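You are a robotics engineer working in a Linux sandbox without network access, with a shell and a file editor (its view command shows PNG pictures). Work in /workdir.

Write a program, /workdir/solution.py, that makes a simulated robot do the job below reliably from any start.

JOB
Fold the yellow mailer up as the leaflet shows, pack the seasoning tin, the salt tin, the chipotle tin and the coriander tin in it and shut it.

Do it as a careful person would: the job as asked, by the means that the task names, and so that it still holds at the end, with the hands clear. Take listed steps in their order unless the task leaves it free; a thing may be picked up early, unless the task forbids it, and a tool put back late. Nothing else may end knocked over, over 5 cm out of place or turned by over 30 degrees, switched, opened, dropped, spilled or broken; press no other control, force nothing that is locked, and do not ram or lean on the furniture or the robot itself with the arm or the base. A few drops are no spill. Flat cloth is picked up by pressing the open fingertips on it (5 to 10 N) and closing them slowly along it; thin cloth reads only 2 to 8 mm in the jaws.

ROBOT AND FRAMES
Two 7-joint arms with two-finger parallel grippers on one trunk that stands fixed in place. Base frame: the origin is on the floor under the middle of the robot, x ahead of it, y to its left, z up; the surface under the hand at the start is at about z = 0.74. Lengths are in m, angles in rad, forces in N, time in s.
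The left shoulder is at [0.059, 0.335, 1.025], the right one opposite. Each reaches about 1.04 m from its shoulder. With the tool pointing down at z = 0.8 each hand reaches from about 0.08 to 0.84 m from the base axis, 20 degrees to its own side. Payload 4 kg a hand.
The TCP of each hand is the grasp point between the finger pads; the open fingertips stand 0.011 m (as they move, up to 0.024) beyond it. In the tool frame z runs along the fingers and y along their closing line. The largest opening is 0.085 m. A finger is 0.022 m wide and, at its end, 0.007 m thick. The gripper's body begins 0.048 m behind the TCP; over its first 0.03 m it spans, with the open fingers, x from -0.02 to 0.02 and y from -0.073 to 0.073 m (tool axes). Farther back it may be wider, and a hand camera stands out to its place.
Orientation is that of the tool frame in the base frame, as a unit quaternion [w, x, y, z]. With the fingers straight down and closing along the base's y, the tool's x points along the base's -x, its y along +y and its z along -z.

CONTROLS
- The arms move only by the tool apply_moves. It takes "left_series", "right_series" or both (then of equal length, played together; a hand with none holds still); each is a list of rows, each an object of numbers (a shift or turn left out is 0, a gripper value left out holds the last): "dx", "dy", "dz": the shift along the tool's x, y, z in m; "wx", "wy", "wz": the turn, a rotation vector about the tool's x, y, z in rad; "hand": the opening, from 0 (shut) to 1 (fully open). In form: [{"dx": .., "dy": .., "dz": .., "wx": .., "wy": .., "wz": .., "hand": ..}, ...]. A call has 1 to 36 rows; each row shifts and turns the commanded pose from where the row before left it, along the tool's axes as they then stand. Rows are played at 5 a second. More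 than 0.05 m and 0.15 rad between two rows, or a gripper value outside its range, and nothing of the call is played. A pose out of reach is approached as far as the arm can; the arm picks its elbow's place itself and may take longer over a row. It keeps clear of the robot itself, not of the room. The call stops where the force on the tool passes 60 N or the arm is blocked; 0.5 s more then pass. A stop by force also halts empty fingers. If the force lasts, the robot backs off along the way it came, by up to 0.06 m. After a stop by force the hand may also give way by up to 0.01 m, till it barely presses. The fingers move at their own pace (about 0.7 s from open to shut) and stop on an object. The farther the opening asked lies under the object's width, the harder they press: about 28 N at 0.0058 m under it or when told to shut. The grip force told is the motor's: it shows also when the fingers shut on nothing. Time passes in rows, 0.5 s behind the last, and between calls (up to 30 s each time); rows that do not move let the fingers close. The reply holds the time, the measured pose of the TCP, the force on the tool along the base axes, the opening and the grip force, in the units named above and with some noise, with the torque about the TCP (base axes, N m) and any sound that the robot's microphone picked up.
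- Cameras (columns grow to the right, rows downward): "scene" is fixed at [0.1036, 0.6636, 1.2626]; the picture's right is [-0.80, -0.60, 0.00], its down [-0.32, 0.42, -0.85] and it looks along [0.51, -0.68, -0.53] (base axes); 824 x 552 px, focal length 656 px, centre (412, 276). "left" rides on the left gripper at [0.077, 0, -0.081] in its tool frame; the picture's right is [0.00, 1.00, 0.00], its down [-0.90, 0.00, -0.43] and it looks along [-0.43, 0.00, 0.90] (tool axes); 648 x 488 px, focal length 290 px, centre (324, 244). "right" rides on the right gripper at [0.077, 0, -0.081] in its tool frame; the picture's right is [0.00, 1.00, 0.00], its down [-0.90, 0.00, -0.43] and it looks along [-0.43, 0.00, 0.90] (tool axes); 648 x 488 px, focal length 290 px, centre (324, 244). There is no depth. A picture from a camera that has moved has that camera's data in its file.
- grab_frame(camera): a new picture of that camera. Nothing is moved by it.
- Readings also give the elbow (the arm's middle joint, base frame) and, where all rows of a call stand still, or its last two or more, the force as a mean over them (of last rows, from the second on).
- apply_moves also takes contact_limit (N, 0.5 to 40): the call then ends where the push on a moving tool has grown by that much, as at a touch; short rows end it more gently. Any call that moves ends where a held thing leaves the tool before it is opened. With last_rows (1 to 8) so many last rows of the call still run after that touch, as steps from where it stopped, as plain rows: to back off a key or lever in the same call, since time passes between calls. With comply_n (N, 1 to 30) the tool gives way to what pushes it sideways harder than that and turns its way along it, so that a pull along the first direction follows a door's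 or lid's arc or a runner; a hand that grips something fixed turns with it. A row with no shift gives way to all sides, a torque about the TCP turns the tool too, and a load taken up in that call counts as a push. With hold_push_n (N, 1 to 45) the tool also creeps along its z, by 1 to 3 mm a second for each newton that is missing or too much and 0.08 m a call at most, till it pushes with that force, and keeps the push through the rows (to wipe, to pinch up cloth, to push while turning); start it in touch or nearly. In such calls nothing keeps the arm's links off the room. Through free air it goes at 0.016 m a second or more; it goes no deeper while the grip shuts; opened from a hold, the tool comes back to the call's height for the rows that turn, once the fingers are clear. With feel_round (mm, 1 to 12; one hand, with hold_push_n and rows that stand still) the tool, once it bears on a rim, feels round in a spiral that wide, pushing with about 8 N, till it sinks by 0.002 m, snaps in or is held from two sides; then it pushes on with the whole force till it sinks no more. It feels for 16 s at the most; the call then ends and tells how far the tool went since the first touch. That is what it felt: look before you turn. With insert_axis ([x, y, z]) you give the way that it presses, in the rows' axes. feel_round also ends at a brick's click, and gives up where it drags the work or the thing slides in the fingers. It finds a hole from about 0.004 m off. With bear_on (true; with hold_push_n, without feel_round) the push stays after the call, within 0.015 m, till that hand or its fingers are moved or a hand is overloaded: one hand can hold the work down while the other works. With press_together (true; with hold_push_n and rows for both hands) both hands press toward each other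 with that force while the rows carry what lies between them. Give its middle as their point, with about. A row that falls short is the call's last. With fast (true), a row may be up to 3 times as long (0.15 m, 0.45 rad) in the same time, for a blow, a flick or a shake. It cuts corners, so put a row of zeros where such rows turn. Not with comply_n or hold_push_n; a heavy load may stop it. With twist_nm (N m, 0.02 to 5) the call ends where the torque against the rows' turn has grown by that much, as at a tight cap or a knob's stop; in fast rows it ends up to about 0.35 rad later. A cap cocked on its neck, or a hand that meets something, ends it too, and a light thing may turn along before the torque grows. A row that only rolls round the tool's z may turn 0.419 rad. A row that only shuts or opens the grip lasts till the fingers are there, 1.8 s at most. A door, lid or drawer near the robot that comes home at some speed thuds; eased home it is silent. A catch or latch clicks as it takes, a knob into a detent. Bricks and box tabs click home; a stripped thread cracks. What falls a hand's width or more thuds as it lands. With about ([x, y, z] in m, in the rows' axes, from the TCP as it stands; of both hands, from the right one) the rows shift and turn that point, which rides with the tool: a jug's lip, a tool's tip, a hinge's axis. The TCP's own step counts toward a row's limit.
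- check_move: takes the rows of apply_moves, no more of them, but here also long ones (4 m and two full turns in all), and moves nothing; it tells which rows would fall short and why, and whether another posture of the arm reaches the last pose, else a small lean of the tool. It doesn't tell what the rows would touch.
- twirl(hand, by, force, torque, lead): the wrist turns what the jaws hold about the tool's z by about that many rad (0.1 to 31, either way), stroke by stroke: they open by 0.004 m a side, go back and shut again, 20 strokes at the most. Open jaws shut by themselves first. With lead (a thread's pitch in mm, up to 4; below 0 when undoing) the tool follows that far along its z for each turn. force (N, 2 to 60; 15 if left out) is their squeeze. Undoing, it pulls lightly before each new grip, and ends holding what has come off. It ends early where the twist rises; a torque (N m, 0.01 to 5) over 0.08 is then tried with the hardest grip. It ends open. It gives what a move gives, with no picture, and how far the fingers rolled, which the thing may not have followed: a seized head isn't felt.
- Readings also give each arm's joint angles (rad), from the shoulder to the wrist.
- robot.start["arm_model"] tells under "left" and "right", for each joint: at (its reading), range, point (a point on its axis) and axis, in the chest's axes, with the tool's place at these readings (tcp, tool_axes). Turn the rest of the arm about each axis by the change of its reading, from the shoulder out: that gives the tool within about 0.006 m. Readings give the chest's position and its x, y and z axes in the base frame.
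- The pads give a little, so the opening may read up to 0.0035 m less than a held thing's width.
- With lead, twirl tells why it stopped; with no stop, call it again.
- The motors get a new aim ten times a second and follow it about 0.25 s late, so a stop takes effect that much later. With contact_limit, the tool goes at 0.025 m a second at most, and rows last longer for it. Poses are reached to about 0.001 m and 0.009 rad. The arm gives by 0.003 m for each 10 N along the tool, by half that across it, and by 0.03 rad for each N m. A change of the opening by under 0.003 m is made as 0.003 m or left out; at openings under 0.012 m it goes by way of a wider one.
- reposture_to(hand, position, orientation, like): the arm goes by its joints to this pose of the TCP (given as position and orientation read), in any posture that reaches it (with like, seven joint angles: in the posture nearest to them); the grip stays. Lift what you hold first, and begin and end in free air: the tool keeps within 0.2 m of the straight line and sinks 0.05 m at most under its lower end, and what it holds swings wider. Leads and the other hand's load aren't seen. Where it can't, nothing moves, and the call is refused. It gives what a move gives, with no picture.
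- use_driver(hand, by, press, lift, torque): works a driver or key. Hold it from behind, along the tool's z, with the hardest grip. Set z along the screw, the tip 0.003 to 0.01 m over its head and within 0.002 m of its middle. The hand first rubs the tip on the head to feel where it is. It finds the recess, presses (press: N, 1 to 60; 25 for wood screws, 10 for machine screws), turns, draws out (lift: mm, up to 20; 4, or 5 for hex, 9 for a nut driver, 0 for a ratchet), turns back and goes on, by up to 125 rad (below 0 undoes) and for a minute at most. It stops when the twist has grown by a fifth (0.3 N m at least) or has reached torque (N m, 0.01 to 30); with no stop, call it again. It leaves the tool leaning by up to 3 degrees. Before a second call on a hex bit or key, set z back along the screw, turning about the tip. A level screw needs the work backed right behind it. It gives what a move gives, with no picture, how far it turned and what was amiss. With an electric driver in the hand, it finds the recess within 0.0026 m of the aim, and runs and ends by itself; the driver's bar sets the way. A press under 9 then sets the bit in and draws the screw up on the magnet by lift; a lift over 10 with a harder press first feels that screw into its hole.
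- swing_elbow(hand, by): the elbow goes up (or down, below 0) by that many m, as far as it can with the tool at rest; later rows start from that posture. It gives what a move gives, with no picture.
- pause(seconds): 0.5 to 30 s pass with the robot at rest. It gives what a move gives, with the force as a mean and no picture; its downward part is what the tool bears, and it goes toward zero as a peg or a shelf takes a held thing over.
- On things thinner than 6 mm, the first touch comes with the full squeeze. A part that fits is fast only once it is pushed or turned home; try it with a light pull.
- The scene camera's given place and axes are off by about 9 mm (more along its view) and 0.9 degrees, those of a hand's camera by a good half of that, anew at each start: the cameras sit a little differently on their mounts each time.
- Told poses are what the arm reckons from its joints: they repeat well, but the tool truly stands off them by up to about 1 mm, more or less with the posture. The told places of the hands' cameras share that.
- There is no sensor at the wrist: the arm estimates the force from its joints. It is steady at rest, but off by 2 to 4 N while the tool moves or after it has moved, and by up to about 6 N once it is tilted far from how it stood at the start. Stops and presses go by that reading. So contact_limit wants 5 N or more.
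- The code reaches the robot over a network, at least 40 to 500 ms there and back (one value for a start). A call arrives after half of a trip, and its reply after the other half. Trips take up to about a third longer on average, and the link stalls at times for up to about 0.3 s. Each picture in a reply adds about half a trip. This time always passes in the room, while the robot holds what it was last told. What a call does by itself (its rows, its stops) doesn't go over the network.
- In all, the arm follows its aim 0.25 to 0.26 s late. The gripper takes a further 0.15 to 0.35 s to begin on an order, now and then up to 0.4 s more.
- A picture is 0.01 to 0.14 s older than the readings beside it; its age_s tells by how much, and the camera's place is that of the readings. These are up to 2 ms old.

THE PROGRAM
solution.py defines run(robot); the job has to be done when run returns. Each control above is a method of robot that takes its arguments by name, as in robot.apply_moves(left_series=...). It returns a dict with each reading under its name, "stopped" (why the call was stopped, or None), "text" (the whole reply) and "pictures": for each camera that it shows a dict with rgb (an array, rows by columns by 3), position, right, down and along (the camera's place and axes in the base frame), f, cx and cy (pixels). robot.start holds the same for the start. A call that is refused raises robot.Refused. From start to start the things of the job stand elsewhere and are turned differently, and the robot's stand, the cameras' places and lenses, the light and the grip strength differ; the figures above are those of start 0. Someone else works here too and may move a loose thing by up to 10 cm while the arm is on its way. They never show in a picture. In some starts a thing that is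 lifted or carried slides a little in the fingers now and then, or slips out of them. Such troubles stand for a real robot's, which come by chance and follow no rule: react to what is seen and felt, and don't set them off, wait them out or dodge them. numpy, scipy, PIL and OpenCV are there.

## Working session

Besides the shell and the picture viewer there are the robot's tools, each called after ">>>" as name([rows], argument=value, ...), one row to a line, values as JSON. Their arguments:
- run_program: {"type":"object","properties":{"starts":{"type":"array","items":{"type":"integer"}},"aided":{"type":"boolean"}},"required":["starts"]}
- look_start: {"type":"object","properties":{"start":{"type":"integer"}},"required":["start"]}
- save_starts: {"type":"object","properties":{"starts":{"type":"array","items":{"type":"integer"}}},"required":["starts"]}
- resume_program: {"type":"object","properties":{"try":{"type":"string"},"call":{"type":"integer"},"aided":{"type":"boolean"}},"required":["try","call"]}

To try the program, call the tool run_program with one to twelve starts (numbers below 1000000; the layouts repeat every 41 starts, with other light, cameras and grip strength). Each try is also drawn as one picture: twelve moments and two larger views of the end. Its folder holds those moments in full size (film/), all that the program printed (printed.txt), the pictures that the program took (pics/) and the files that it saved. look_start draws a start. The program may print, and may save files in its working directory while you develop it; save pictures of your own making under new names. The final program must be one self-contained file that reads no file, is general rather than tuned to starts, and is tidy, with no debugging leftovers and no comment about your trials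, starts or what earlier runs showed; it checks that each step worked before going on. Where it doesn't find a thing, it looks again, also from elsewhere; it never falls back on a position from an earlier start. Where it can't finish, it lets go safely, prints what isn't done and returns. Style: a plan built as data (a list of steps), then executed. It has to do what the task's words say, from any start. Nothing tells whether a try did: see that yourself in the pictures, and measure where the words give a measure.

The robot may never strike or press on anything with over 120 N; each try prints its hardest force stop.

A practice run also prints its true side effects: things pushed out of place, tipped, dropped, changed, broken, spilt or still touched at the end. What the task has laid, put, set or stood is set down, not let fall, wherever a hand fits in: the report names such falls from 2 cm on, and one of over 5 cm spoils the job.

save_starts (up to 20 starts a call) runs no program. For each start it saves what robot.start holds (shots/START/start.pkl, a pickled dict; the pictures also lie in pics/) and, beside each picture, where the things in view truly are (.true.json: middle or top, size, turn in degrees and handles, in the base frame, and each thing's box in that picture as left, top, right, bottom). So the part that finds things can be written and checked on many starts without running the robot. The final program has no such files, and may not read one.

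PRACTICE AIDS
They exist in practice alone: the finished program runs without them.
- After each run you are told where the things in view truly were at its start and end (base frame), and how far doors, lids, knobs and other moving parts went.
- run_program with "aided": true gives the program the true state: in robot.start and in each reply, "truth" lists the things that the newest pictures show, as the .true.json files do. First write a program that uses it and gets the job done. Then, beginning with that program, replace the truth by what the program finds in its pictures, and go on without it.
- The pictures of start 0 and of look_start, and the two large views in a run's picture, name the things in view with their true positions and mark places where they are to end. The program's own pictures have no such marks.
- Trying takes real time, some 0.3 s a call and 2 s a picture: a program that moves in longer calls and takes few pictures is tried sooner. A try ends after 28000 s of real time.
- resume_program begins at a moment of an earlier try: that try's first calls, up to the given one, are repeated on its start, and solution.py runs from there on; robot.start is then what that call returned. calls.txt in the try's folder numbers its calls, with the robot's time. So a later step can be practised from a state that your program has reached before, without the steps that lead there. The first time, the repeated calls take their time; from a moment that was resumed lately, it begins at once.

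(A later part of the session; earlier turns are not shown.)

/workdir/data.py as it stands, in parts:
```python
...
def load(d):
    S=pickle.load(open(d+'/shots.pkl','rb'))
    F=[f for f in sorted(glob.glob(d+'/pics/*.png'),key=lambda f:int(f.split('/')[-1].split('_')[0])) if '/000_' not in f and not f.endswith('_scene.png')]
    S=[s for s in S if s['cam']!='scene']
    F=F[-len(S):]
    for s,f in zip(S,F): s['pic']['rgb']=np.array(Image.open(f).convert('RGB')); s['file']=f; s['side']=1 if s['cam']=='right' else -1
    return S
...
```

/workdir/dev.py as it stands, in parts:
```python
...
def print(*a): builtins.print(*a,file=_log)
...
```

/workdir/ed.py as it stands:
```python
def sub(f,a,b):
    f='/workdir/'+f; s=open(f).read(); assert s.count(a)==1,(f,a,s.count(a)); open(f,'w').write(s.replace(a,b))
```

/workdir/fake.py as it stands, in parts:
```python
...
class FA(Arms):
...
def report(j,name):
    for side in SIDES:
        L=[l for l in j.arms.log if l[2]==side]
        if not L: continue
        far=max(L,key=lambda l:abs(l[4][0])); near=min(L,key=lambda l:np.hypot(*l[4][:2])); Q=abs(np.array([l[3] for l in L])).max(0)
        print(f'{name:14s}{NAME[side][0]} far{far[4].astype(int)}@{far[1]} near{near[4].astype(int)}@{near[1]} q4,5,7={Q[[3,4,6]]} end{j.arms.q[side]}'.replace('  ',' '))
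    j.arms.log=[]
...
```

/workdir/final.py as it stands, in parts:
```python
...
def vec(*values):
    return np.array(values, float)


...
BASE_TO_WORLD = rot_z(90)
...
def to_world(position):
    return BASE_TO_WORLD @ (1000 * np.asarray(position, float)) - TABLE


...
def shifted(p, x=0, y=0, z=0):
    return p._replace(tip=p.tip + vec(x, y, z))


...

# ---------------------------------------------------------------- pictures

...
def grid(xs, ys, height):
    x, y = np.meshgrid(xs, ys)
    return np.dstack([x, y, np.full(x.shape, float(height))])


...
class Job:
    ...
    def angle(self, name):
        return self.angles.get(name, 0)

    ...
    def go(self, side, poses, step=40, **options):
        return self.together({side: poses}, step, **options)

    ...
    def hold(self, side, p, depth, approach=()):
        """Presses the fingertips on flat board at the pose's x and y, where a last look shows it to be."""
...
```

```bash
cd /workdir && cat src/f_fold.py
```

```text
# ---------------------------------------------------------------- folding

CREASE_TIME = 7


def lift_edge(job, side, hinge, outward, axes, radius, squeeze, top, brace=0):
    """Presses the side of the shut fingers against a flat panel's edge and takes it up by friction."""
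    def at(angle, distance, height=-2):
        run, rise = distance * unit(angle)
        return Pose(vec(*hinge, height + rise) + (run + 6.5) * vec(*outward, 0), axes, 0)

    job.go(side, [at(0, radius + 7, 100)])
    job.look(sides=[side])
    job.go(side, [at(0, radius + 7, 40), at(0, radius + 7, 7), at(0, radius + 7, 7)], 25)
    job.arms.adopt(side)
    job.go(side, [at(0, radius + 7)], 10)
    job.go(side, [at(0, radius - 4)], 3)
    felt = job.in_mailer(job.arms.measured(side)).tip - at(0, radius).tip
    pressed = radius + felt[:2] @ outward - squeeze
    job.together({side: [at(0, pressed)], -side: [shifted(job.aim(-side), *(brace * vec(*outward)))]}, 3)
    job.go(side, [at(angle, pressed) for angle in top * np.linspace(0, 1, 11)[1:] ** 1.4], 7)
    job.arms.wait(3)
    job.go(side, [at(top, radius + 20), at(0.55 * top, radius + 35)], 15)


def sweep(job, side, at, start, end, step=8):
    job.go(side, [at(angle) for angle in np.linspace(start, end, 2 + int(abs(end - start) / 12))], step)


def overfold(job, side, at, start, top, end, seconds=CREASE_TIME):
    """Pushes a panel well past its place and keeps it there, so that it springs back to about a right angle."""
    sweep(job, side, at, start, top)
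    if seconds:
        job.arms.wait(seconds)
    sweep(job, side, at, top, end, 12)


def rod(angle):
    """The left fingers under the lid's wing, with the back wall at this angle."""
    return touch({"back": angle}, "left wing", -98, 190, tool(LEFT, 88, 8, 52), off=8)


def raise_back_wall(job):
    """Creases the back hinge by lifting the front of the blank, then gets under the lid and lifts that."""
    if job.angle("back") < 13:
        job.hold(LEFT, pose(LEFT, -15, 82, 0, 0, 0, 35), 19)
        lift_edge(job, RIGHT, (25, HALF_DEPTH), (0, -1), tool(RIGHT, 0, 90, 5), 161, 4, 50)
        job.go(RIGHT, [pose(RIGHT, 60, -150, 150, 0, 0, 20), pose(RIGHT, 60, -30, 150, 80, 10, 28),
                       pose(RIGHT, 60, -30, 60, 95, 10, 28)])
        job.together({RIGHT: [pose(RIGHT, 60, -30, 12, 95, 10, 28)], LEFT: [pose(LEFT, 60, 70, 110, 0, 0, 35)]}, 8)
        job.go(RIGHT, [pose(RIGHT, 60, -30, -10, 95, 10, 28)], 8)
        job.rest(LEFT)
        job.angles["back"] = 20
    else:
        job.hold(RIGHT, pose(RIGHT, 60, -30, 0, 95, 10, 28), 15)
    job.look({"back": (0, 70)}, [LEFT])
    if job.angle("back") < 13:
        raise Trouble("the front of the blank did not come up")
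    entry = pose(LEFT, 150, 185, 14, 88, 8, 52)
    job.go(LEFT, [shifted(entry, z=110), entry])
    job.go(LEFT, [pose(LEFT, 92, 188, 14, 88, 8, 52)], 10)
    overfold(job, LEFT, rod, 20, 102, 35, 3)
    job.draw_back(LEFT, 80)
    job.lift(RIGHT, 60)
    job.rest()
    job.angles["back"] = 52


def set_back_wall(job):
    """Leans the lid far forward over the floor while the other hand holds the flat side wall down."""
    def pushing(angle):
        x, y, off, azimuth, lean = (np.interp(angle, (98, 101, 104, 108, 114, 122, 130, 139), column) for column in (
            (98, 85, 75, 62, 55, 45, 35, 30), (190, 170, 140, 112, 97, 97, 97, 97), (8, 4, 1, 0, 0, 0, 0, 0),
            (8, 25, 25, 25, 25, 25, 25, 25), (52, 52, 52, 52, 52, 52, 42, 42)))
        return touch({"back": angle}, "back", -x, y, tool(LEFT, 88, azimuth, lean), off)

    job.hold(RIGHT, pose(RIGHT, 162, 0, 0, -180, 0, 16, 66), 18)
    start = job.angle("back") - 14
    job.go(LEFT, [shifted(drawn_back(rod(start), 90), z=40), drawn_back(rod(start), 60), rod(start)])
    sweep(job, LEFT, rod, start, 98, 12)
    job.go(LEFT, [pushing(angle) for angle in (101, 104, 108, 114, 122, 130, 139, 149, 158)], 8)
    job.arms.wait(CREASE_TIME)
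    sweep(job, LEFT, lambda angle: touch({"back": angle}, "back", -30, 97, tool(LEFT, 88, 25, 42)), 158, 80, 12)
    free = job.aim(LEFT)
    job.together({LEFT: [shifted(free, -60, 15, 60), shifted(free, -170, 15, 90)],
                  RIGHT: [shifted(job.aim(RIGHT), z=height) for height in (40, 100)]})
    job.rest()
    job.angles.update({"back": 87, **dict.fromkeys(both("back ear"), -20)})


def set_front_wall(job):
    def pushing(angle, lean=25, radius=45):
        return touch({"front": angle}, "front", -64, -HALF_DEPTH - radius, tool(RIGHT, -180, -30, lean))

    holder = pose(LEFT, 90, 19, 0, 88, -10, 38)
    job.hold(LEFT, holder, 24, [shifted(holder, -80, -14, 100), shifted(holder, -20, -4, 40), shifted(holder, z=25)])
    job.go(RIGHT, [pose(RIGHT, 140, -125, 150, -90), pose(RIGHT, 60, -135, 110, -180, 90, 5)])
    if job.angle("front") < 18:
        lift_edge(job, RIGHT, (-76, -HALF_DEPTH), (0, -1), tool(RIGHT, -180, 90, 5), 58, 7, 58, brace=3)
        job.angles["front"] = 28
        job.look({"front": (0, 70)}, [RIGHT])
        if job.angle("front") < 15:
            raise Trouble("the front wall did not come up")
    job.go(RIGHT, [pushing(25, 0, 85), pushing(10, 25, 75)], 20)
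    overfold(job, RIGHT, pushing, 11, 158, 70)
    job.together({RIGHT: [drawn_back(job.aim(RIGHT), 60), pose(RIGHT, 150, -120, 130, -90, 0, 10)],
                  LEFT: [shifted(job.aim(LEFT), z=30), drawn_back(shifted(job.aim(LEFT), z=30), 130)]})
    job.rest()
    job.angles.update({"front": 88, **dict.fromkeys(both("front ear"), -20)})


def hold_floor(job, side, x=12, lean=17):
    p = pose(side, x, -8, 0, 85, -10, lean)
    job.hold(side, p, 20, [shifted(p, side * 130, -7, 120), shifted(p, z=100)])


def release_floor(job, side):
    job.lift(side, 125)
    job.go(side, [pose(side, 150, -15, 130, 82, 0, 20), rest_pose(side)])


def fold_ears(job, side, top=148):
    """Swings the two ears of one side in, each pushed low at its far end."""
    walls = {wall: min(91, job.angle(wall)) for wall in ("front", "back")}
    back, front = part("back ear", side), part("front ear", side)
    reach = lambda angle: side * np.interp(angle, (60, 140), (121, 124))

    def behind(angle):
        swing = np.interp(angle, (0, 60, 135), (10, 0, -25))
        return touch({**walls, back: angle}, back, reach(angle), 70, tool(side, 87 + min(swing, 0), swing, 55))

    def before(angle):
        axes = tool(side, 85, np.interp(angle, (0, 90), (-85, 0)), np.interp(angle, (0, 90), (15, 22)))
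        return touch({**walls, front: angle}, front, reach(angle), -66, axes)

    hold_floor(job, -side)
    if job.angle(back) < 62:
        job.go(side, [pose(side, 185, 0, 110, 85, 0, 40), pose(side, 185, 60, 45, 87, 10, 55),
                      pose(side, 160, 100, 30, 87, 10, 55), pose(side, 120, 98, 20, 87, 10, 55)])
        overfold(job, side, behind, 0, top, 60)
        job.draw_back(side, 70)
    if job.angle(front) < 62:
        job.go(side, [pose(side, 160, -40, 100, 85, 0, 30), shifted(before(-55), z=70), before(-55)])
        overfold(job, side, before, -55, top, 60)
        job.draw_back(side, 70)
    job.rest(side)
    release_floor(job, -side)
    job.angles.update({back: 87, front: 87, **{wall: angle - 4 for wall, angle in walls.items()}})


def right_walls(job, side, top=96):
    """Folding the ears has pushed the front and back walls out; this sets them upright again."""
    behind = lambda angle: touch({"back": angle}, "back", side * 65, 100, tool(side, 87, 20, 55))
    before = lambda angle: touch({"front": angle}, "front", side * 45, -100, tool(side, 85, -60, 12))
    round_back = [pose(side, 195, 0, 110, 85, 0, 35), pose(side, 195, 60, 70, 87, 10, 55), pose(side, 160, 110, 65, 87, 20, 55)]
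    hold_floor(job, -side, 25, 14)
    job.go(side, round_back + [behind(60)])
    overfold(job, side, behind, 60, top, 65, 3)
    job.go(side, round_back[::-1] + [pose(side, 160, -40, 120, 85, 0, 15), shifted(before(55), z=60), before(55)])
    overfold(job, side, before, 55, top, 60, 3)
    job.lift(side, 70)
    job.rest(side)
    release_floor(job, -side)
    job.angles.update(front=87, back=86)


def straddle(side, x, z, lean, gap):
    """Open fingers astride a side wall, the outer one's tip at (x, z)."""
    middle = vec(x, z) - gap / 2 * unit(-lean)
    return Pose(vec(side * middle[0], -10, middle[1]), rot_x(3) @ tool(side, 90, 0, lean), gap)


def hold_for_side(job, side):
    """Holds the mailer with the other hand: by the finished side wall, or else by the floor."""
    if -side not in job.rolled:
        return hold_floor(job, -side, 25, 14)
    job.go(-side, [straddle(-side, 98, 100, 0, 26)])
    if job.look(sides=[side]) > 25:
        raise Trouble("the mailer has been moved")
    job.go(-side, [straddle(-side, 98, 100, 0, 26), straddle(-side, 98, 24, 0, 26)], 15)
    job.go(-side, [straddle(-side, 86.5, 24, 0, 3)])
    job.go(-side, [straddle(-side, 86.5, 18, 0, 3)], 3)


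def release_after_side(job, side):
    job.rest(side)
    if -side in job.rolled:
        job.set_gap(-side, 26)
    release_floor(job, -side)


def rolled_angles(side):
    return {part(name, side): angle for name, angle in (
        ("outer", 90), ("top", 83), ("inner", 97), ("front ear", 90), ("back ear", 90))}


def roll_side(job, side):
    """Raises an outer side wall, tips its inner wall over the ears and pinches it down until the tab is in."""
    outer, top, inner = (part(name, side) for name in ("outer", "top", "inner"))

    def pushing(outer_angle, top_angle, inner_angle, x):
        angles = {outer: outer_angle, top: top_angle, inner: inner_angle}
        return touch(angles, inner, side * x, -12, tool(side, 87, -8, 32))

    clicks = job.arms.clicks
    hold_for_side(job, side)
    if job.angle(outer) < 35:
        if job.angle(outer) + job.angle(top) + job.angle(inner) < 6:
            lift_edge(job, side, (side * 150, -8), (side, 0), tool(side, 85, 180, 5), 59.5, 5.5, 45)
            job.angles.update({inner: 10})
            job.look({inner: (-10, 60)}, [side])
            if job.angle(inner) < 5:
                raise Trouble("the side wall did not come up")
        job.go(side, [shifted(pushing(0, 0, 25, 240), z=30), pushing(0, 0, 25, 240), pushing(0, 0, 7, 225)], 20)
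        job.go(side, [pushing(0, 0, 9, 205), *(pushing(angle, 5, 20, 200) for angle in (0, 10, 20, 35, 50)),
                      pushing(65, 6, 24, 192), pushing(80, 6, 24, 180), pushing(92, 6, 24, 172)], 12)
        job.go(side, [pushing(97, *knee) for knee in ((20, 25, 173), (40, 28, 177), (60, 35, 183), (75, 50, 190))], 6)
        job.arms.wait(5)
        job.draw_back(side, 70)
    entry = straddle(side, 130, 30, 30, FULL_GAP)
    job.go(side, [drawn_back(entry, 85)._replace(gap=job.aim(side).gap)])
    job.set_gap(side, FULL_GAP)
    job.go(side, [entry], 15)
    job.go(side, [straddle(side, x, z, lean, FULL_GAP) for x, z, lean in ((115, 35, 35), (102, 40, 42), (90, 42, 48))], 10)
    for z, lean, gap in ((42, 45, 68), (42, 30, 56), (36, 18, 46), (26, 11, 35), (16, 4, 31), (9, 0, 29), (10, 0, 22), (13, 0, 12)):
        job.go(side, [straddle(side, 90, z, lean, gap)] * 2, 8, ramp=True)
    job.go(side, [straddle(side, 87, 14, 0, 3)] * 2)
    job.arms.wait(3)
    pinched = job.arms.measured(side).gap < 11.5
    job.go(side, [straddle(side, 98, 14, 0, 28)] * 3, 8)
    job.lift(side, 100, 20)
    release_after_side(job, side)
    job.angles.update(rolled_angles(side))
    job.look({outer: (0, 95)})
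    if pinched and job.angle(outer) > 84:
        job.rolled.add(side)
        job.angles.update(rolled_angles(side))
        if job.arms.clicks > clicks:
            job.latched.add(side)


def press_tab_home(job, side):
    """Presses on a rolled side wall's top until its tab clicks, with the front and back walls righted first."""
    clicks = job.arms.clicks
    if min(job.angle("front"), job.angle("back")) < 86:
        right_walls(job, side)
    on_top = lambda height: pose(side, 84, -4, 61 + height, 85, 0, 6)
    job.go(side, [on_top(60)])
    if job.look(sides=[-side]) > 25:
        raise Trouble("the mailer has been moved")
    job.go(side, [on_top(8)], 20)
    job.go(side, [on_top(-14)], 4)
    job.arms.wait(3)
    job.lift(side, 70, 20)
    job.rest(side)
    if job.arms.clicks > clicks:
        job.latched.add(side)


# ---------------------------------------------------------------- packing

SLOTS = {"seasoning": (-25, 0), "chipotle": (25, 0), "salt": (-25, 1), "coriander": (25, 1)}
SLOT_Y = 3


def pack(job, name):
    grasp = take(job, name, True)
    if grasp is None:
        put_aside(job, name)
        grasp = take(job, name, True)
        if grasp is None:
            raise Trouble(f"the {name} tin can't be taken by its sides")
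    side, (x, layer) = grasp.side, SLOTS[name]
    floor = BOARD + layer * TIN_HEIGHT
    axes = rot_x(PACKING_LEAN) @ tool(side, 90)
    slot = Pose(vec(x, SLOT_Y - PACKING_LEAN / 6, floor + grasp.pose.tip[2]), axes, grasp.pose.gap)
    beside = Pose(vec(side * 200, 0, 40), rot_x(PACKING_LEAN) @ tool(side, 80), slot.gap)
    del job.tins[name]
    job.go(side, [beside], 30)
    job.look(sides=[-side])
    if holding(job, grasp):
        job.go(side, [shifted(beside, z=50), slot._replace(tip=vec(*slot.tip[:2], 90))], 25)
        set_down(job, grasp, job.in_world(slot))
        above = job.shots([side])
        job.go(side, [shifted(job.aim(side), side * 130, -10, 30)])
        seen = find_tin(above, name, place_points(job.place, slot.tip), (30, 20), floor + TIN_HEIGHT)
        if seen is not None:
            job.packed.add(name)
    job.rest(side)


# ---------------------------------------------------------------- the lid

def upright_lid(job):
    return {name: job.angle(name) for name in ("back", "lid")}


def bend_flap(job, top=110):
    """Bends the tuck flap only so far that its spring, against the front wall, will keep the lid shut."""
    def gripping(gap):
        return Pose(spot(upright_lid(job), "lid", -62, 165), tool(LEFT, 0, 0, 75), gap)

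    def pushing(angle):
        axes = tool(RIGHT, 85, -90, np.interp(angle, (0, 90), (-10, 8)))
        return touch({**upright_lid(job), "flap": angle}, "flap", 5, 249, axes)

    job.go(LEFT, [pose(LEFT, 220, 0, 150, 45, 0, 45, 30), drawn_back(gripping(30), 95)])
    if job.look(sides=[RIGHT]) > 25:
        raise Trouble("the mailer has been moved")
    job.go(LEFT, [drawn_back(gripping(30), 95), gripping(30)], 15)
    job.go(LEFT, [gripping(0)])
    start = job.angle("flap") - 25
    job.go(RIGHT, [pose(RIGHT, 170, 0, 240, 80, 0, 10), pushing(start)._replace(tip=vec(40, pushing(start).tip[1], 240)), pushing(start)])
    overfold(job, RIGHT, pushing, start, top, 45, 0)
    job.go(RIGHT, [job.aim(RIGHT)._replace(tip=vec(*job.aim(RIGHT).tip[:2], 240)), pose(RIGHT, 170, 0, 240, 80, 0, 10)])
    job.set_gap(LEFT, 30)
    job.draw_back(LEFT, 110)
    job.rest()
    job.angles["flap"] = 57


def bend_wing(job, side, top=163):
    """Bends a wing of the lid in while the other hand presses on the lid's top edge."""
    wing = part("wing", side)

    def pressing(height):
        return Pose(spot(upright_lid(job), "lid", side * 5, 208.9) + vec(0, 0, height), tool(-side, 85, 0, 15), 0)

    def pushing(angle):
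        axes = tool(side, 85, np.interp(angle, (0, 90, 170), (10, 0, -4)), 72)
        return touch({**upright_lid(job), wing: angle}, wing, side * 112, 151, axes)

    job.go(-side, [pose(-side, 150, 20, 215, 82, 0, 20), pressing(50)])
    if job.look(sides=[side]) > 25:
        raise Trouble("the mailer has been moved")
    job.go(-side, [pressing(25), pressing(8)])
    job.go(-side, [pressing(-8)], 4)
    start = job.angle(wing) - 25
    job.go(side, [pose(side, 220, 20, 150, 80, 0, 45), drawn_back(pushing(start), 80), pushing(start)])
    overfold(job, side, pushing, start, top, 55)
    job.together({side: [drawn_back(job.aim(side), 80), pose(side, 220, 20, 150, 80, 0, 45)],
                  -side: [pressing(55), pose(-side, 150, 20, 215, 82, 0, 20)]})
    job.rest()
    job.angles[wing] = 94


def shut_lid(job):
    """Brings the lid down between two fingers, the front one tucking the flap in behind the front wall."""
    def between(rear, front, z):
        return pose(RIGHT, -25, (rear + front) / 2, z, gap=rear - front)

    def tucking(lid, flap, gap):
        angles = {"back": job.angle("back"), "lid": lid + 90 - job.angle("back"), "flap": flap}
        _, y, z = spot(angles, "flap", 0, 239) - BOARD / 2 * fold(angles)["flap"][0][:, 2]
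        return between(y + gap, y, z - 1.5)

    def backstop(off):
        return touch(upright_lid(job), "back", -28, 81, tool(LEFT, 87, 25, 55), off)

    round_back = [pose(LEFT, 195, 0, 110, 85, 0, 35), pose(LEFT, 195, 70, 70, 87, 10, 55),
                  shifted(backstop(25), -60, 10, 30), backstop(15)]
    job.look()
    job.go(LEFT, round_back)
    job.go(LEFT, [backstop(0.5)], 5)
    leaning = job.angle("back") + job.angle("lid") - 90
    first = tucking(leaning, job.angle("flap"), 56)
    job.go(RIGHT, [pose(RIGHT, 120, 0, 240, 45, 0, 0, 56), shifted(first, z=45), shifted(first, z=15)])
    arc = ((2, 80, 56), (10, 85, 56), (20, 85, 54), (30, 85, 50), (38, 88, 45), (44, 97, 45), (49, 106, 46))
    job.go(RIGHT, [tucking(*stage) for stage in arc if stage[0] >= min(leaning, 44)], 4, ramp=True)
    for stage in ((8, -37, 94), (9, -39, 85), (9, -44, 77), (9, -58, 70), (9, -66, 66), (9, -66, 60), (9, -66, 53)):
        job.go(RIGHT, [between(*stage)] * 2, 4, ramp=True)
    job.arms.wait(CREASE_TIME + 3)
    job.lift(RIGHT, 15, 4)
    job.lift(RIGHT, 140)
    job.go(LEFT, round_back[::-1])
    job.rest()
    job.angles.update(lid=90, flap=88, **dict.fromkeys(both("wing"), 90))
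    job.arms.wait(5)
```

```bash
cd /workdir && cat devrun.py fake.py ik.py L xp.py jj.py ed.py
```

```text
"""dev: runs final.py with logging against the truth; state saved after every step for resuming"""
import sys, time, pickle, glob, os, traceback
import final as F, numpy as np
from final import *
from rec import *
np.set_printoptions(precision=1,suppress=True,linewidth=200)
AB=lambda n:''.join(w[0] for w in n.split()).upper() if ' ' in n else n[:2]
def tru(r):
    m=r.T.get('mailer')
    return (vec(-m['centre'][1]*1000,m['centre'][0]*1000,wrap(m['yaw']+90)) if m else None),{NM[n]:t['now'] for n,t in r.T.items() if 'now' in t},(m or {}).get('tilt')
JF=open('joints.txt','w',buffering=1)
def main(robot,state=None,until=None,plan=None):
    r=Rec(robot); job=Job(r)
    if 'left_position' not in robot.start: raise SystemExit
    if state:
        job.__dict__.update(pickle.load(open(state,'rb')));
        if 'locked' in job.__dict__: job.rolled={s for s in SIDES if part('outer',s) in job.locked}
        r.n=int(state.split('_')[-1][:-4])
        for s in SIDES: job.arms.aim[s]=job.arms.aim[s]._replace(gap=round(job.arms.aim[s].gap))
    look=Job.look; t0=time.time()
    def lk(self,scans=(),sides=SIDES):
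        prior=(self.place.copy(),dict(self.angles),set()); n0=len(r.shots); seen={}
        try: return look(self,scans,sides)
        finally:
            for s in r.shots[n0:]:
                s.update(prior=prior,scans=dict(scans),group=n0,wood=self.wood,errors=self.mount_errors,result=(self.place,self.angles)); seen.update({NM[n]:t['now'] for n,t in s['truth'].items() if 'now' in t})
            pickle.dump(r.shots,open('shots.pkl','wb'))
            p,a,tilt=tru(r)
            if p is not None:
                e=self.place-p; e[2]=wrap(e[2])
                log(f'  look#{r.n}',p,('ERR'+str(e)) if (abs(e)>[1.6,1.6,1.1]).any() else '',f'tilt{tilt}' if tilt else '',' '.join(f'{AB(n)}={v:.0f}'+(f'({self.angle(n):.0f})' if abs(v-self.angle(n))>3 else '') for n,v in sorted(seen.items()) if abs(v-self.angle(n))>3 or n in dict(scans) or abs(v-last.get(n,0))>4)); last.update(seen)
            else: log(f'  look#{r.n}',self.place,' '.join(f'{AB(n)}={v:.0f}' for n,v in sorted(self.angles.items()) if n in dict(scans) or abs(v-last.get(n,0))>4)); last.update(self.angles)
    last={}; Job.look=lk
    ft=F.find_tin
    def find(shots,name,around,reach,height=18):
        x=ft(shots,name,around,reach,height); t=r.T.get(name+' tin')
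        if t:
            p=vec(-t['centre'][1]*1000,t['centre'][0]*1000,t['yaw']+90)
            if x is None or np.linalg.norm(x[:2]-p[:2])>2.5 or t['tilt'] or height>18: log(f'  tin#{r.n}',name,x,'true',p,t['centre'][2],t['tilt'])
        elif x is None: log(f'  tin#{r.n}',name,None)
        return x
    F.find_tin=find
    call=Arms.call; ext={}
    def cl(self,c,**kw):
        x=call(self,c,**kw)
        if c=='check_move' and 'short' in x['text']: log('   check:',x['text'][:200])
        if c in('apply_moves','reposture_to','swing_elbow'):
            builtins.print(r.n,c[:3],*[f"{NAME[s][0]} tip {self.measured(s).tip.round()} q {np.array(x[NAME[s]+'_joint angles'])} el {to_world(x[NAME[s]+'_elbow']).round()} F {self.force(s).round()}" for s in SIDES],file=JF)
            for s in SIDES:
                q=np.array(x[NAME[s]+'_joint angles']); f=np.linalg.norm(x[NAME[s]+'_force']); ext['F'+NAME[s][0]]=max(ext.get('F'+NAME[s][0],0),round(f))
                for j,l in enumerate([2.8,2.05,2.8,2.4,2.5,1.9,2.9]):
                    if abs(q[j])>l: k=f'{NAME[s][0]}q{j+1}'; ext[k]=max(ext.get(k,0),round(abs(q[j]),2))
                if q[2]>0.3: ext[NAME[s][0]+'q3+']=max(ext.get(NAME[s][0]+'q3+',0),round(q[2],2))
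        return x
    Arms.call=cl; F.print=log
    for step in plan or make_plan():
        if until and until in step.name: break
        ok=carry_out(job,step)
        if ext or not ok: log(f'#{r.n} t={job.arms.reply["time"]:.0f} {time.time()-t0:.0f}s',step.name,'ok' if ok else 'FAILED',' '.join(f'{k}={v}' for k,v in ext.items()),(job.table.edge,job.table.back) if 'find' in step.name and ok else '')
        ext.clear()
        if not ok and step.essential: break
        pickle.dump({k:v for k,v in job.__dict__.items() if k!='arms'},open(f'state_{r.n}.pkl','wb'))
    return job
"""kinematic stand-in: runs folding steps offline, reports elbow extremes per call"""
import sys,pickle,inspect
from ik import *
import final as F
np.set_printoptions(precision=1,suppress=True,linewidth=200)
LIM=np.array([3.05,2.2,3.05,2.53,3.05,2.04,3.05])
MIR={1:np.ones(7),-1:np.ones(7)}
class FA(Arms):
    def __init__(s,q): s.q=q; s.clicks=0; s.aim={}; s.log=[]
    def measured(s,side): return s.aim[side]._replace(gap=max(s.aim[side].gap,0))
    def adopt(s,side): pass
    def wait(s,t): pass
    def reposture(s,side,goal):
        q=np.array(ELBOW_OUT); x,R,_,_=fk(side,q); a=FA({side:q}); a.aim={side:Pose(x+R@fingertips(0),R,0)}; a.move({side:[goal]}); s.q[side]=a.q[side]; s.aim[side]=goal; return True
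    def move(s,paths,step=40,ramp=False,**o):
        for row in s.divide(paths,20,ramp):
            for side,p in row.items():
                q=ikstep(side,s.q[side],p); s.q[side]=q
                fr=[f for f in inspect.stack(0) if f.function not in('move','go','together','sweep','overfold','lift','draw_back','rest','hold','hold_floor')][0]
                s.log.append((fr.function,fr.lineno,side,q,fk(side,q)[2][3],p))
            s.aim.update(row)
        return False
def ikstep(side,q,p):
    w=np.ones(7)
    for _ in range(3):
        n=step(side,q,p,w); over=abs(n)>LIM
        if not over.any(): break
        w[over]=1e-3
    return np.clip(n,-LIM,LIM)
def job_at(cY,angles,q=None):
    j=Job.__new__(Job); j.place=vec(0,cY,0); j.angles=dict(angles); j.rolled=set(); j.latched=set(); j.look=lambda *a,**k:0; j.measure=lambda *a,**k:None
    j.arms=FA({s:np.array(ELBOW_OUT) for s in SIDES})
    for s in SIDES: j.arms.reposture(s,j.in_world(rest_pose(s)))
    return j
def report(j,name):
    for side in SIDES:
        L=[l for l in j.arms.log if l[2]==side]
        if not L: continue
        far=max(L,key=lambda l:abs(l[4][0])); near=min(L,key=lambda l:np.hypot(*l[4][:2])); Q=abs(np.array([l[3] for l in L])).max(0)
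        print(f'{name:14s}{NAME[side][0]} far{far[4].astype(int)}@{far[1]} near{near[4].astype(int)}@{near[1]} q4,5,7={Q[[3,4,6]]} end{j.arms.q[side]}'.replace('  ',' '))
    j.arms.log=[]
STEPS=[('raise',raise_back_wall),('setback',set_back_wall),('front',set_front_wall),('earsR',partial(fold_ears,side=1)),('earsL',partial(fold_ears,side=-1)),('right',partial(right_walls,side=1)),('rollR',partial(roll_side,side=1)),('rollL',partial(roll_side,side=-1)),('flap',bend_flap),('wingR',partial(bend_wing,side=1)),('wingL',partial(bend_wing,side=-1)),('shut',shut_lid)]
if __name__=='__main__':
    cY=float(sys.argv[1]); j=job_at(cY,{}); print(j.arms.q[1])
    for name,f in STEPS:
        if name=='rollR': j.angles['right inner']=10
        if name=='rollL': j.angles['left inner']=10; j.rolled={1}
        if len(sys.argv)>2:
            for s in SIDES: j.arms.reposture(s,j.in_world(rest_pose(s)))
        f(j); report(j,name)
import pickle,numpy as np
from final import *
AM=pickle.load(open('/workdir/shots/0/start.pkl','rb'))['arm_model']
def J_(side):
    m=AM[NAME[side]]; js=[dict(at=a,point=p,axis=x) for a,p,x in zip(m['at'],m['point'],m['axis'])]
    return m,js
def fk(side,q):
    m,js=J_(side); R=np.eye(3); t=np.zeros(3); P=[];A=[]
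    for j,v in zip(js,q):
        p=R@vec(*j['point'])+t; a=R@vec(*j['axis']); P.append(p); A.append(a)
        T=rotation(a*(v-j['at'])); R=T@R; t=T@(t-p)+p
    c=vec(0,0,1.0246); W=lambda p:to_world(p+c)
    ax=np.array(m['tool_axes']).T
    return W(R@vec(*m['tcp'])+t),BASE_TO_WORLD@R@ax,np.array([W(p) for p in P]),np.array(A)@BASE_TO_WORLD.T
def step(side,q,p,w=np.ones(7),lam=.02):
    for _ in range(8):
        x,R,P,A=fk(side,q); e=np.r_[(tcp(p)-x)/1000,.3*rotvec(p.axes@R.T)]
        J=np.vstack([np.cross(A,(x-P)/1000).T,.3*A.T])*w
        q=q+w*(J.T@np.linalg.solve(J@J.T+lam**2*np.eye(6),e))
    return q
def follow(side,q,poses,place,**k):
    x,R,_,_=fk(side,q); a=Arms.__new__(Arms); a.aim={side:Pose(x+R@fingertips(0),R,0)}; out=[]
    for p in poses:
        p=Pose(place_points(place,p.tip),rot_z(place[2])@p.axes,p.gap)
        for row in a.divide({side:[p]},20,False): q=step(side,q,row[side],**k)
        a.aim[side]=p; out.append((q.copy(),fk(side,q)[2][3]))
    return out
if __name__=='__main__':
    np.set_printoptions(precision=1,suppress=True,linewidth=200)
    print(AM['right']['tool_axes'],fk(1,np.array(AM['right']['at']))[:2])
    q=np.array([-0.7,0.6,-1.2,1.8,0.4,1,2.3]); print(fk(1,q)[0],fk(1,q)[2][3])
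    def pushing(angle, lean=30, radius=45): return touch({"front": angle}, "front", -64, -HALF_DEPTH - radius, tool(RIGHT, -90, -70, lean))
    path=[rest_pose(1),pose(RIGHT,140,-125,150,-90),pose(RIGHT,60,-135,110,-180,90,5),pose(RIGHT,-76,-123,7,-180,90,5),pose(RIGHT,-76,-95,42,-180,90,5),pushing(25,0,85),pushing(10,30,75),pushing(90),pushing(150),pushing(70),pose(RIGHT,150,-120,130,-90,0,10),rest_pose(1)]
    for q,e in follow(1,q,path,vec(-10,462,2)): print(q,e.round())
import model as M
def old(a):
    o={}
    for n,v in a.items():
        w=n.split()
        if w[0] in('left','right'): o[{'front':'fear','back':'bear'}.get(w[1],w[1])+w[0][0].upper()]=v
        else: o[n]=v
    return o
Q0=np.array([-0.5,0.45,-0.8,1.8,0.1,1.0,2.55])
def arm(side,path,cY,q=Q0):
    out=follow(side,q,[rest_pose(side)]+path,vec(0,cY,0)); Q=np.array([o[0] for o in out]); E=np.array([o[1] for o in out])
    i=np.hypot(E[:,0],E[:,1]).argmin()
    return f'el{E[i].round()} |q|max{abs(Q).max(0).round(1)} minq6 {Q[:,5].min():.1f}'
#!/bin/bash
# L [run prefix] : compact logs ; L -v = all looks
cd /workdir; v=0; [ "$1" = -v ] && v=1 && shift
p=${1:-$(ls runs | sort | tail -1 | cut -d_ -f1)}
for d in runs/${p}*; do echo "== $d"; if [ $v = 1 ]; then cat $d/log.txt; else awk '!(/look#/ && !/=|ERR|tilt/)' $d/log.txt | grep -v 'as much as was asked\|held thing left'; fi | sed 's/; the commanded.*//; s/np.float64//g; s/\. / /g; s/\.\]/]/g; s/  */ /g' | cut -c1-170; done
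"""dev: experiments on top of final.py"""
import devrun
from devrun import *
def rep(job,msg='',sides=SIDES,cam=None):
    a=job.arms; s=msg
    for k in sides:
        m=job.in_mailer(a.measured(k)); e=m.tip-job.aim(k).tip
        s+=f' |{NAME[k][0]} {m.tip} e{e} F{rot_z(-job.place[2])@a.force(k)}'+(f' g{m.gap:.1f}' if m.gap>1 else '')
    if cam:
        a.call('grab_frame',camera=cam); p,ang,tilt=tru(a.robot)
        s+=f' || {p} t{tilt} '+' '.join(f'{AB(n)}={v:.0f}' for n,v in sorted(ang.items()) if abs(v-SEEN.get(n,0))>1.5); SEEN.update({n:v for n,v in ang.items() if abs(v-SEEN.get(n,0))>1.5})
    log(s)
SEEN={}
def one(robot,state,f,name='x'):
    st={'n':0}
    def act(job): st['n']=1; f(job)
    return main(robot,state,plan=[Step(name,act,{},lambda job:st['n'])])
def trace(job,cams=('scene',),sides=SIDES):
    """log truth after every move"""
    a=job.arms; call=a.call
    def cl(c,**kw):
        x=call(c,**kw)
        if c in('apply_moves','pause') and TR['on']:
            for cam in cams: call('grab_frame',camera=cam)
            p,ang,tilt=tru(a.robot); ch={n:v for n,v in sorted(ang.items()) if abs(v-SEEN.get(n,0))>1.5}; SEEN.update(ch)
            if ch or tilt:
                s=f'{a.robot.n} '
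                for k in sides:
                    m=job.in_mailer(a.measured(k)); s+=f'{NAME[k][0]}{m.tip.round()} F{(rot_z(-job.place[2])@a.force(k)).round()}'+(f' g{m.gap:.1f} ' if m.gap>1 else ' ')
                log(s.replace('.]',']').replace('. ',' ')+(f'tilt{tilt} ' if tilt else '')+' '.join(f'{AB(n)}={v:.0f}' for n,v in ch.items()))
        return x
    a.call=cl
TR={'on':True}
import sys,re,glob,numpy as np
def rd(d):
    R=[]
    for l in open(d+'/joints.txt'):
        v=[np.array(x.split(),float) for x in re.findall(r'\[([^]]*)\]',l)]; R.append((int(l.split()[0]),v))
    return R
if __name__=='__main__':
  for d in sys.argv[1:]:
    R=rd(d); out=d
    for k,o in (('r',0),('l',4)):
        top=sorted(R,key=lambda r:-abs(r[1][o+2][0]))[:1]; near=min(R,key=lambda r:np.hypot(*r[1][o+2][:2]))
        out+=f' {k}: '+' '.join(f'#{n}{v[o+2].astype(int)}' for n,v in top+[near])
    print(out)
def sub(f,a,b):
    f='/workdir/'+f; s=open(f).read(); assert s.count(a)==1,(f,a,s.count(a)); open(f,'w').write(s.replace(a,b))
```

```bash
cd /workdir && nproc && python3 - <<'E'
from ed import sub
sub('fake.py',"""    j.arms=FA(""","""    def hold(side,p,depth,approach=()):
        j.go(side,[*approach] or [shifted(p,z=95)]); j.go(side,[shifted(p,z=6)]); j.go(side,[p])
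    j.hold=hold
    j.arms=FA(""")
sub('fake.py',"""        f(j); report(j,name)""","""        try: f(j)
        except Trouble as t: print('  T',t)
        report(j,name)""")
sub('fake.py',"j.look=lambda *a,**k:0;","j.look=lambda scans={},*a,**k:(j.angles.update({n:max(j.angle(n),20) for n in scans}),0)[1];")
E
time python3 fake.py 455
```

```text
2
[-0.6  0.4 -0.9  1.9  0.   0.9  2.6]
raise     r far[456 244 640]@1106 near[221 242 647]@1053 q4,5,7=[2.2 0.4 2.6] end[-0.7 0.5 -1.  1.9 0.1 0.9 2.6]
raise     l far[-588 347 451]@1103 near[-430 213 663]@1087 q4,5,7=[1.9 0.4 3. ] end[-0.7 0.6 -1.2 1.9 0.3 0.9 2.4]
setback    r far[448 205 661]@1118 near[265 251 653]@1126 q4,5,7=[2. 0.8 2.6] end[-0.6 0.5 -1.  1.9 0.1 0.9 2.6]
setback    l far[-584 351 449]@1121 near[-476 213 648]@1128 q4,5,7=[1.9 0.3 2.9] end[-0.7 0.5 -1.1 1.9 0.2 0.9 2.5]
front     r far[595 324 476]@1149 near[ 99 203 606]@1145 q4,5,7=[2.2 0.9 2.5] end[-0.8 1.1 -1.8 1.9 0.9 1.4 1.7]
front     l far[-582 275 543]@1137 near[-478 214 647]@1149 q4,5,7=[2.1 0.5 2.7] end[-0.7 0.5 -1.2 1.9 0.3 0.9 2.4]
earsR     r far[679 280 206]@1182 near[355 365 573]@1184 q4,5,7=[2.3 2.2 2.5] end[-0.8 0.9 -1.6 1.9 0.8 1.2 1.9]
earsR     l far[-479 214 646]@1160 near[-341 314 619]@1159 q4,5,7=[2. 0.6 2.4] end[-0.7 0.6 -1.2 1.9 0.3 0.9 2.4]
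earsL     r far[577 284 540]@1160 near[407 391 532]@1159 q4,5,7=[2. 1.3 1.9] end[-0.8 0.9 -1.6 1.9 0.8 1.2 1.9]
earsL     l far[-666 296 372]@1182 near[-157 212 636]@1185 q4,5,7=[2.3 1.4 3. ] end[-0.8 0.8 -1.4 1.9 0.6 1.  2.1]
right     r far[668 307 322]@1198 near[344 337 600]@1202 q4,5,7=[2.1 1.4 2.6] end[-0.8 0.9 -1.6 1.9 0.8 1.2 1.9]
right     l far[-541 249 595]@1160 near[-378 353 581]@1159 q4,5,7=[2. 1. 2.1] end[-0.8 0.8 -1.5 1.9 0.6 1.  2.1]
rollR     r far[677 272 389]@1255 near[378 384 547]@1272 q4,5,7=[2.1 1.4 2.2] end[-0.8 0.9 -1.6 1.9 0.8 1.2 1.9]
rollR     l far[-541 250 594]@1160 near[-378 354 581]@1159 q4,5,7=[2. 1. 2.1] end[-0.8 0.8 -1.5 1.9 0.6 1.  2.1]
rollL     r far[572 278 549]@1160 near[381 370 563]@1159 q4,5,7=[1.9 1.2 1.9] end[-0.8 0.9 -1.6 1.9 0.7 1.2 1.9]
rollL     l far[-647 259 475]@1255 near[-345 339 598]@1272 q4,5,7=[2.1 1.1 2.4] end[-0.8 0.7 -1.4 1.9 0.5 1.  2.2]
flap     r far[571 277 551]@1359 near[294 385 549]@1356 q4,5,7=[1.9 1. 2.1] end[-0.8 0.9 -1.6 1.9 0.7 1.1 2. ]
flap     l far[-676 290 348]@1358 near[-520 235 616]@1359 q4,5,7=[1.9 0.5 2.2] end[-0.8 0.7 -1.4 1.9 0.5 1.  2.2]
wingR     r far[696 266 293]@1382 near[570 275 554]@1384 q4,5,7=[1.9 0.9 2.7] end[-0.8 0.9 -1.6 1.9 0.7 1.1 2. ]
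wingR     l far[-519 234 617]@1384 near[-351 361 577]@1382 q4,5,7=[1.9 0.6 2.3] end[-0.8 0.7 -1.3 1.9 0.5 1.  2.2]
wingL     r far[569 274 556]@1384 near[370 393 537]@1382 q4,5,7=[1.9 0.9 2. ] end[-0.8 0.9 -1.6 1.9 0.7 1.1 2. ]
wingL     l far[-694 269 307]@1382 near[-516 233 619]@1384 q4,5,7=[1.9 0.5 2.9] end[-0.8 0.7 -1.3 1.9 0.4 1.  2.3]
shut     r far[570 276 553]@1417 near[262 322 606]@1415 q4,5,7=[1.9 0.7 2. ] end[-0.8 0.9 -1.6 1.9 0.7 1.1 2. ]
shut     l far[-652 319 361]@1404 near[-516 233 619]@1417 q4,5,7=[2. 0.6 2.8] end[-0.8 0.7 -1.3 1.9 0.4 1.  2.3]
real	0m4.211s
user	0m4.201s
sys	0m0.104s
```

```bash
cd /workdir && ls shots/0 shots/0/pics && python3 - <<'E'
from PIL import Image
ims=[Image.open(f'shots/{i}/pics/000_scene.png').resize((412,276)) for i in (0,1,2,3,5,6,7,9,10,12,13,14)]
M=Image.new('RGB',(412*4,276*3))
for k,im in enumerate(ims): M.paste(im,(412*(k%4),276*(k//4)))
M.save('pics/m.png')
E
```

```text
shots/0:
pics
start.pkl

shots/0/pics:
000_left.json
000_left.png
000_left.true.json
000_right.json
000_right.png
000_right.true.json
000_scene.json
000_scene.png
000_scene.true.json
```

View /workdir/pics/m.png

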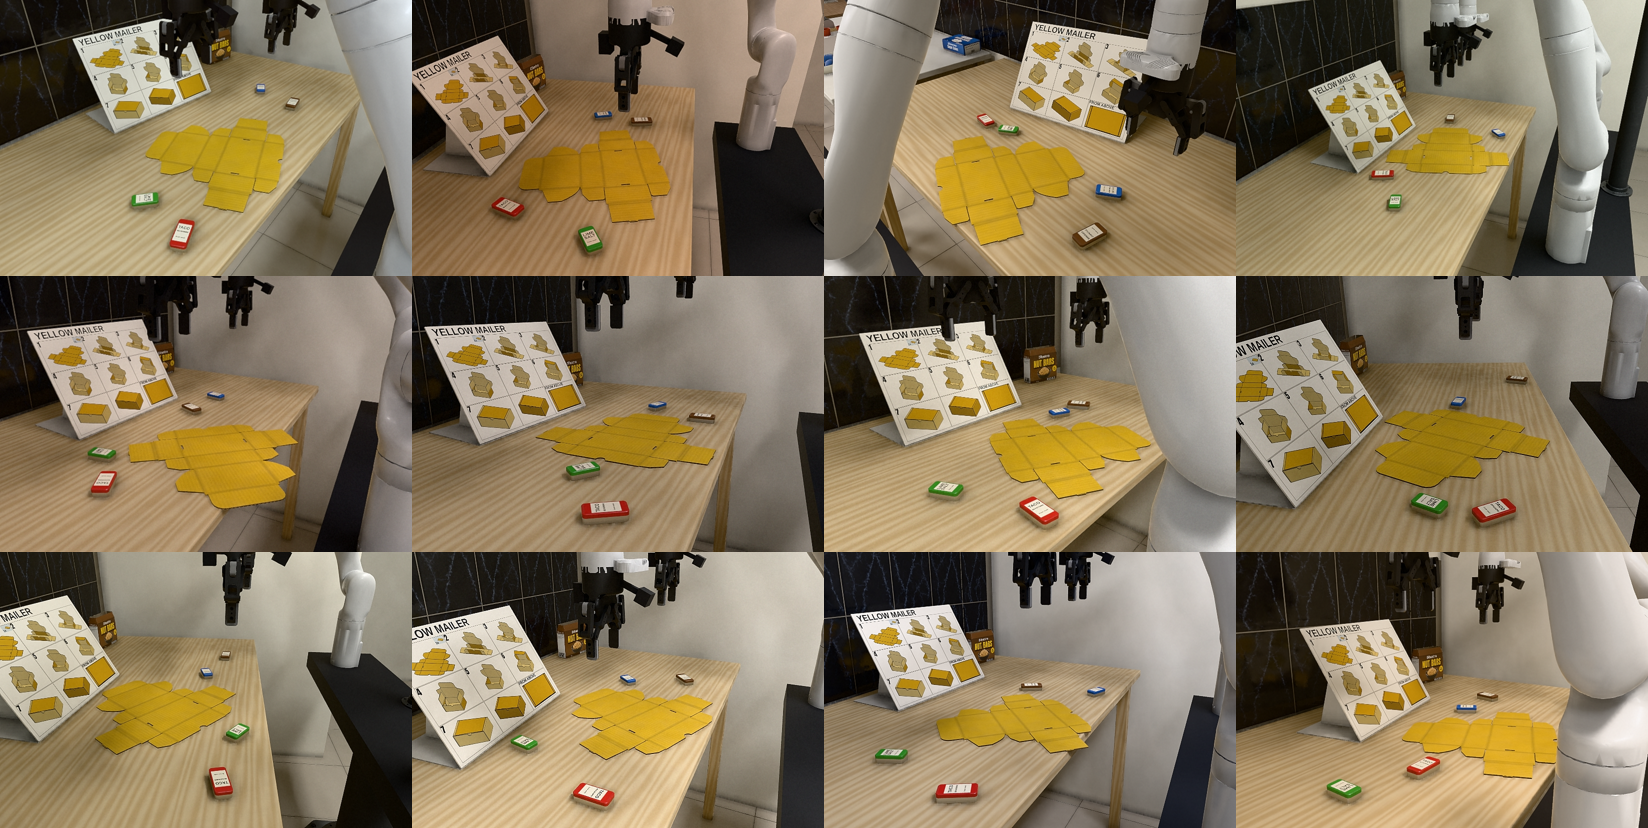

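```bash
cd /workdir && cat > wl.py <<'E'
import pickle,numpy as np,cv2
from final import *
ims=[]
for i in range(30):
    p=pickle.load(open(f'shots/{i}/start.pkl','rb'))['pictures']['scene']
    pl=to_world(p['position']); ax=BASE_TO_WORLD@np.column_stack([p[a] for a in('right','down','along')])
    G=grid(np.arange(300,1000,3.),np.arange(1000,100,-3.),0); l=(G-pl)@ax
    px=vec(p['cx'],p['cy'])+p['f']*l[...,:2]/l[...,2:]
    im=cv2.remap(p['rgb'],px.astype(np.float32),None,cv2.INTER_LINEAR).copy()
    for X in (600,700,800): cv2.line(im,(int((X-300)/3),0),(int((X-300)/3),299),(255,0,0),1)
    cv2.putText(im,str(i),(5,20),0,.7,(0,255,255),2); ims.append(im)
M=np.vstack([np.hstack(ims[k*8:k*8+8]) for k in range(3)]); cv2.imwrite('pics/m.png',M[...,::-1])
E
python3 wl.py; python3 jj.py runs/058* runs/060*
```

```text
runs/058_start0 r: #125[669 309 309] #109[ 28  48 578] l: #144[-690  275  328] #188[-230  172  678]
runs/058_start1 r: #136[591 233 567] #4[326  37 705] l: #45[-505  227  629] #1[-243  165  683]
runs/058_start8 r: #200[663 317 290] #184[ 23  87 571] l: #219[-663  316  311] #4[-327   38  705]
runs/060_start8 r: #200[664 317 288] #507[233 327 595] l: #219[-662  317  313] #220[-263  314  613]
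```

View /workdir/pics/m.png

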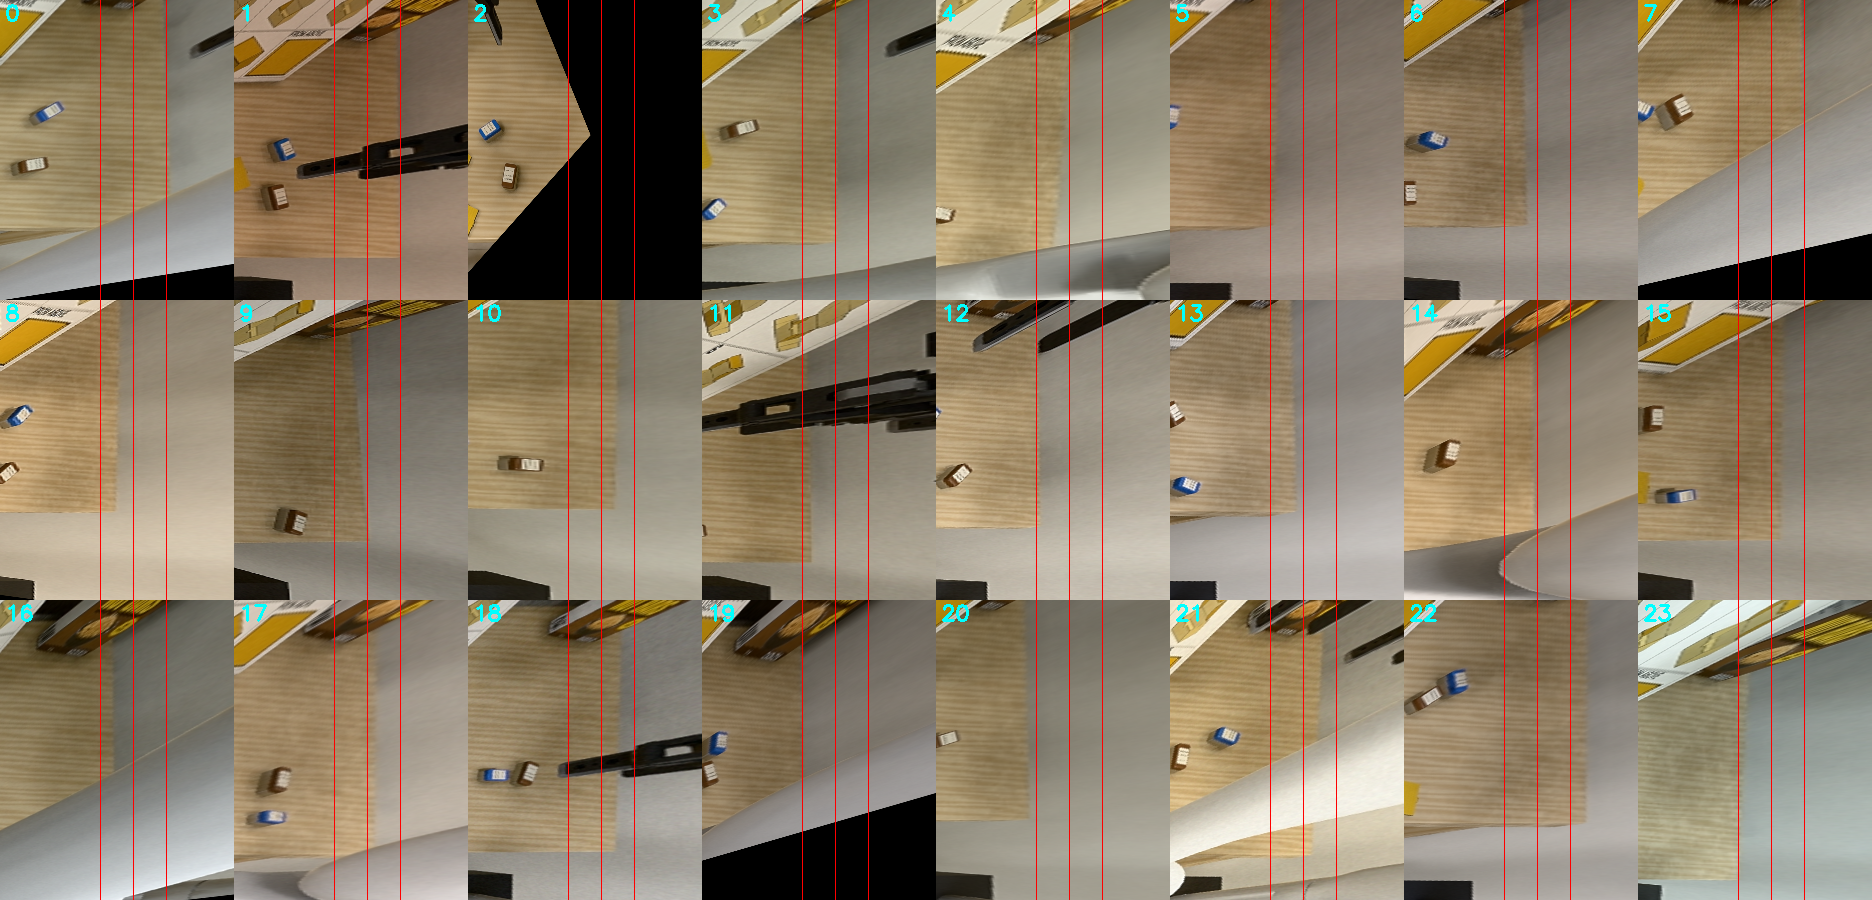

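```bash
cd /workdir && sed -e 's/np.arange(300,1000,3.),np.arange(1000,100,-3.),0)/np.arange(500,1200,3.),np.arange(1000,100,-3.),-740)/' -e 's/for X in (600,700,800)/for X in (700,800,900,1000)/' -e 's/(X-300)/(X-500)/g' wl.py > wl2.py && python3 wl2.py
```

```text
(no output)
```

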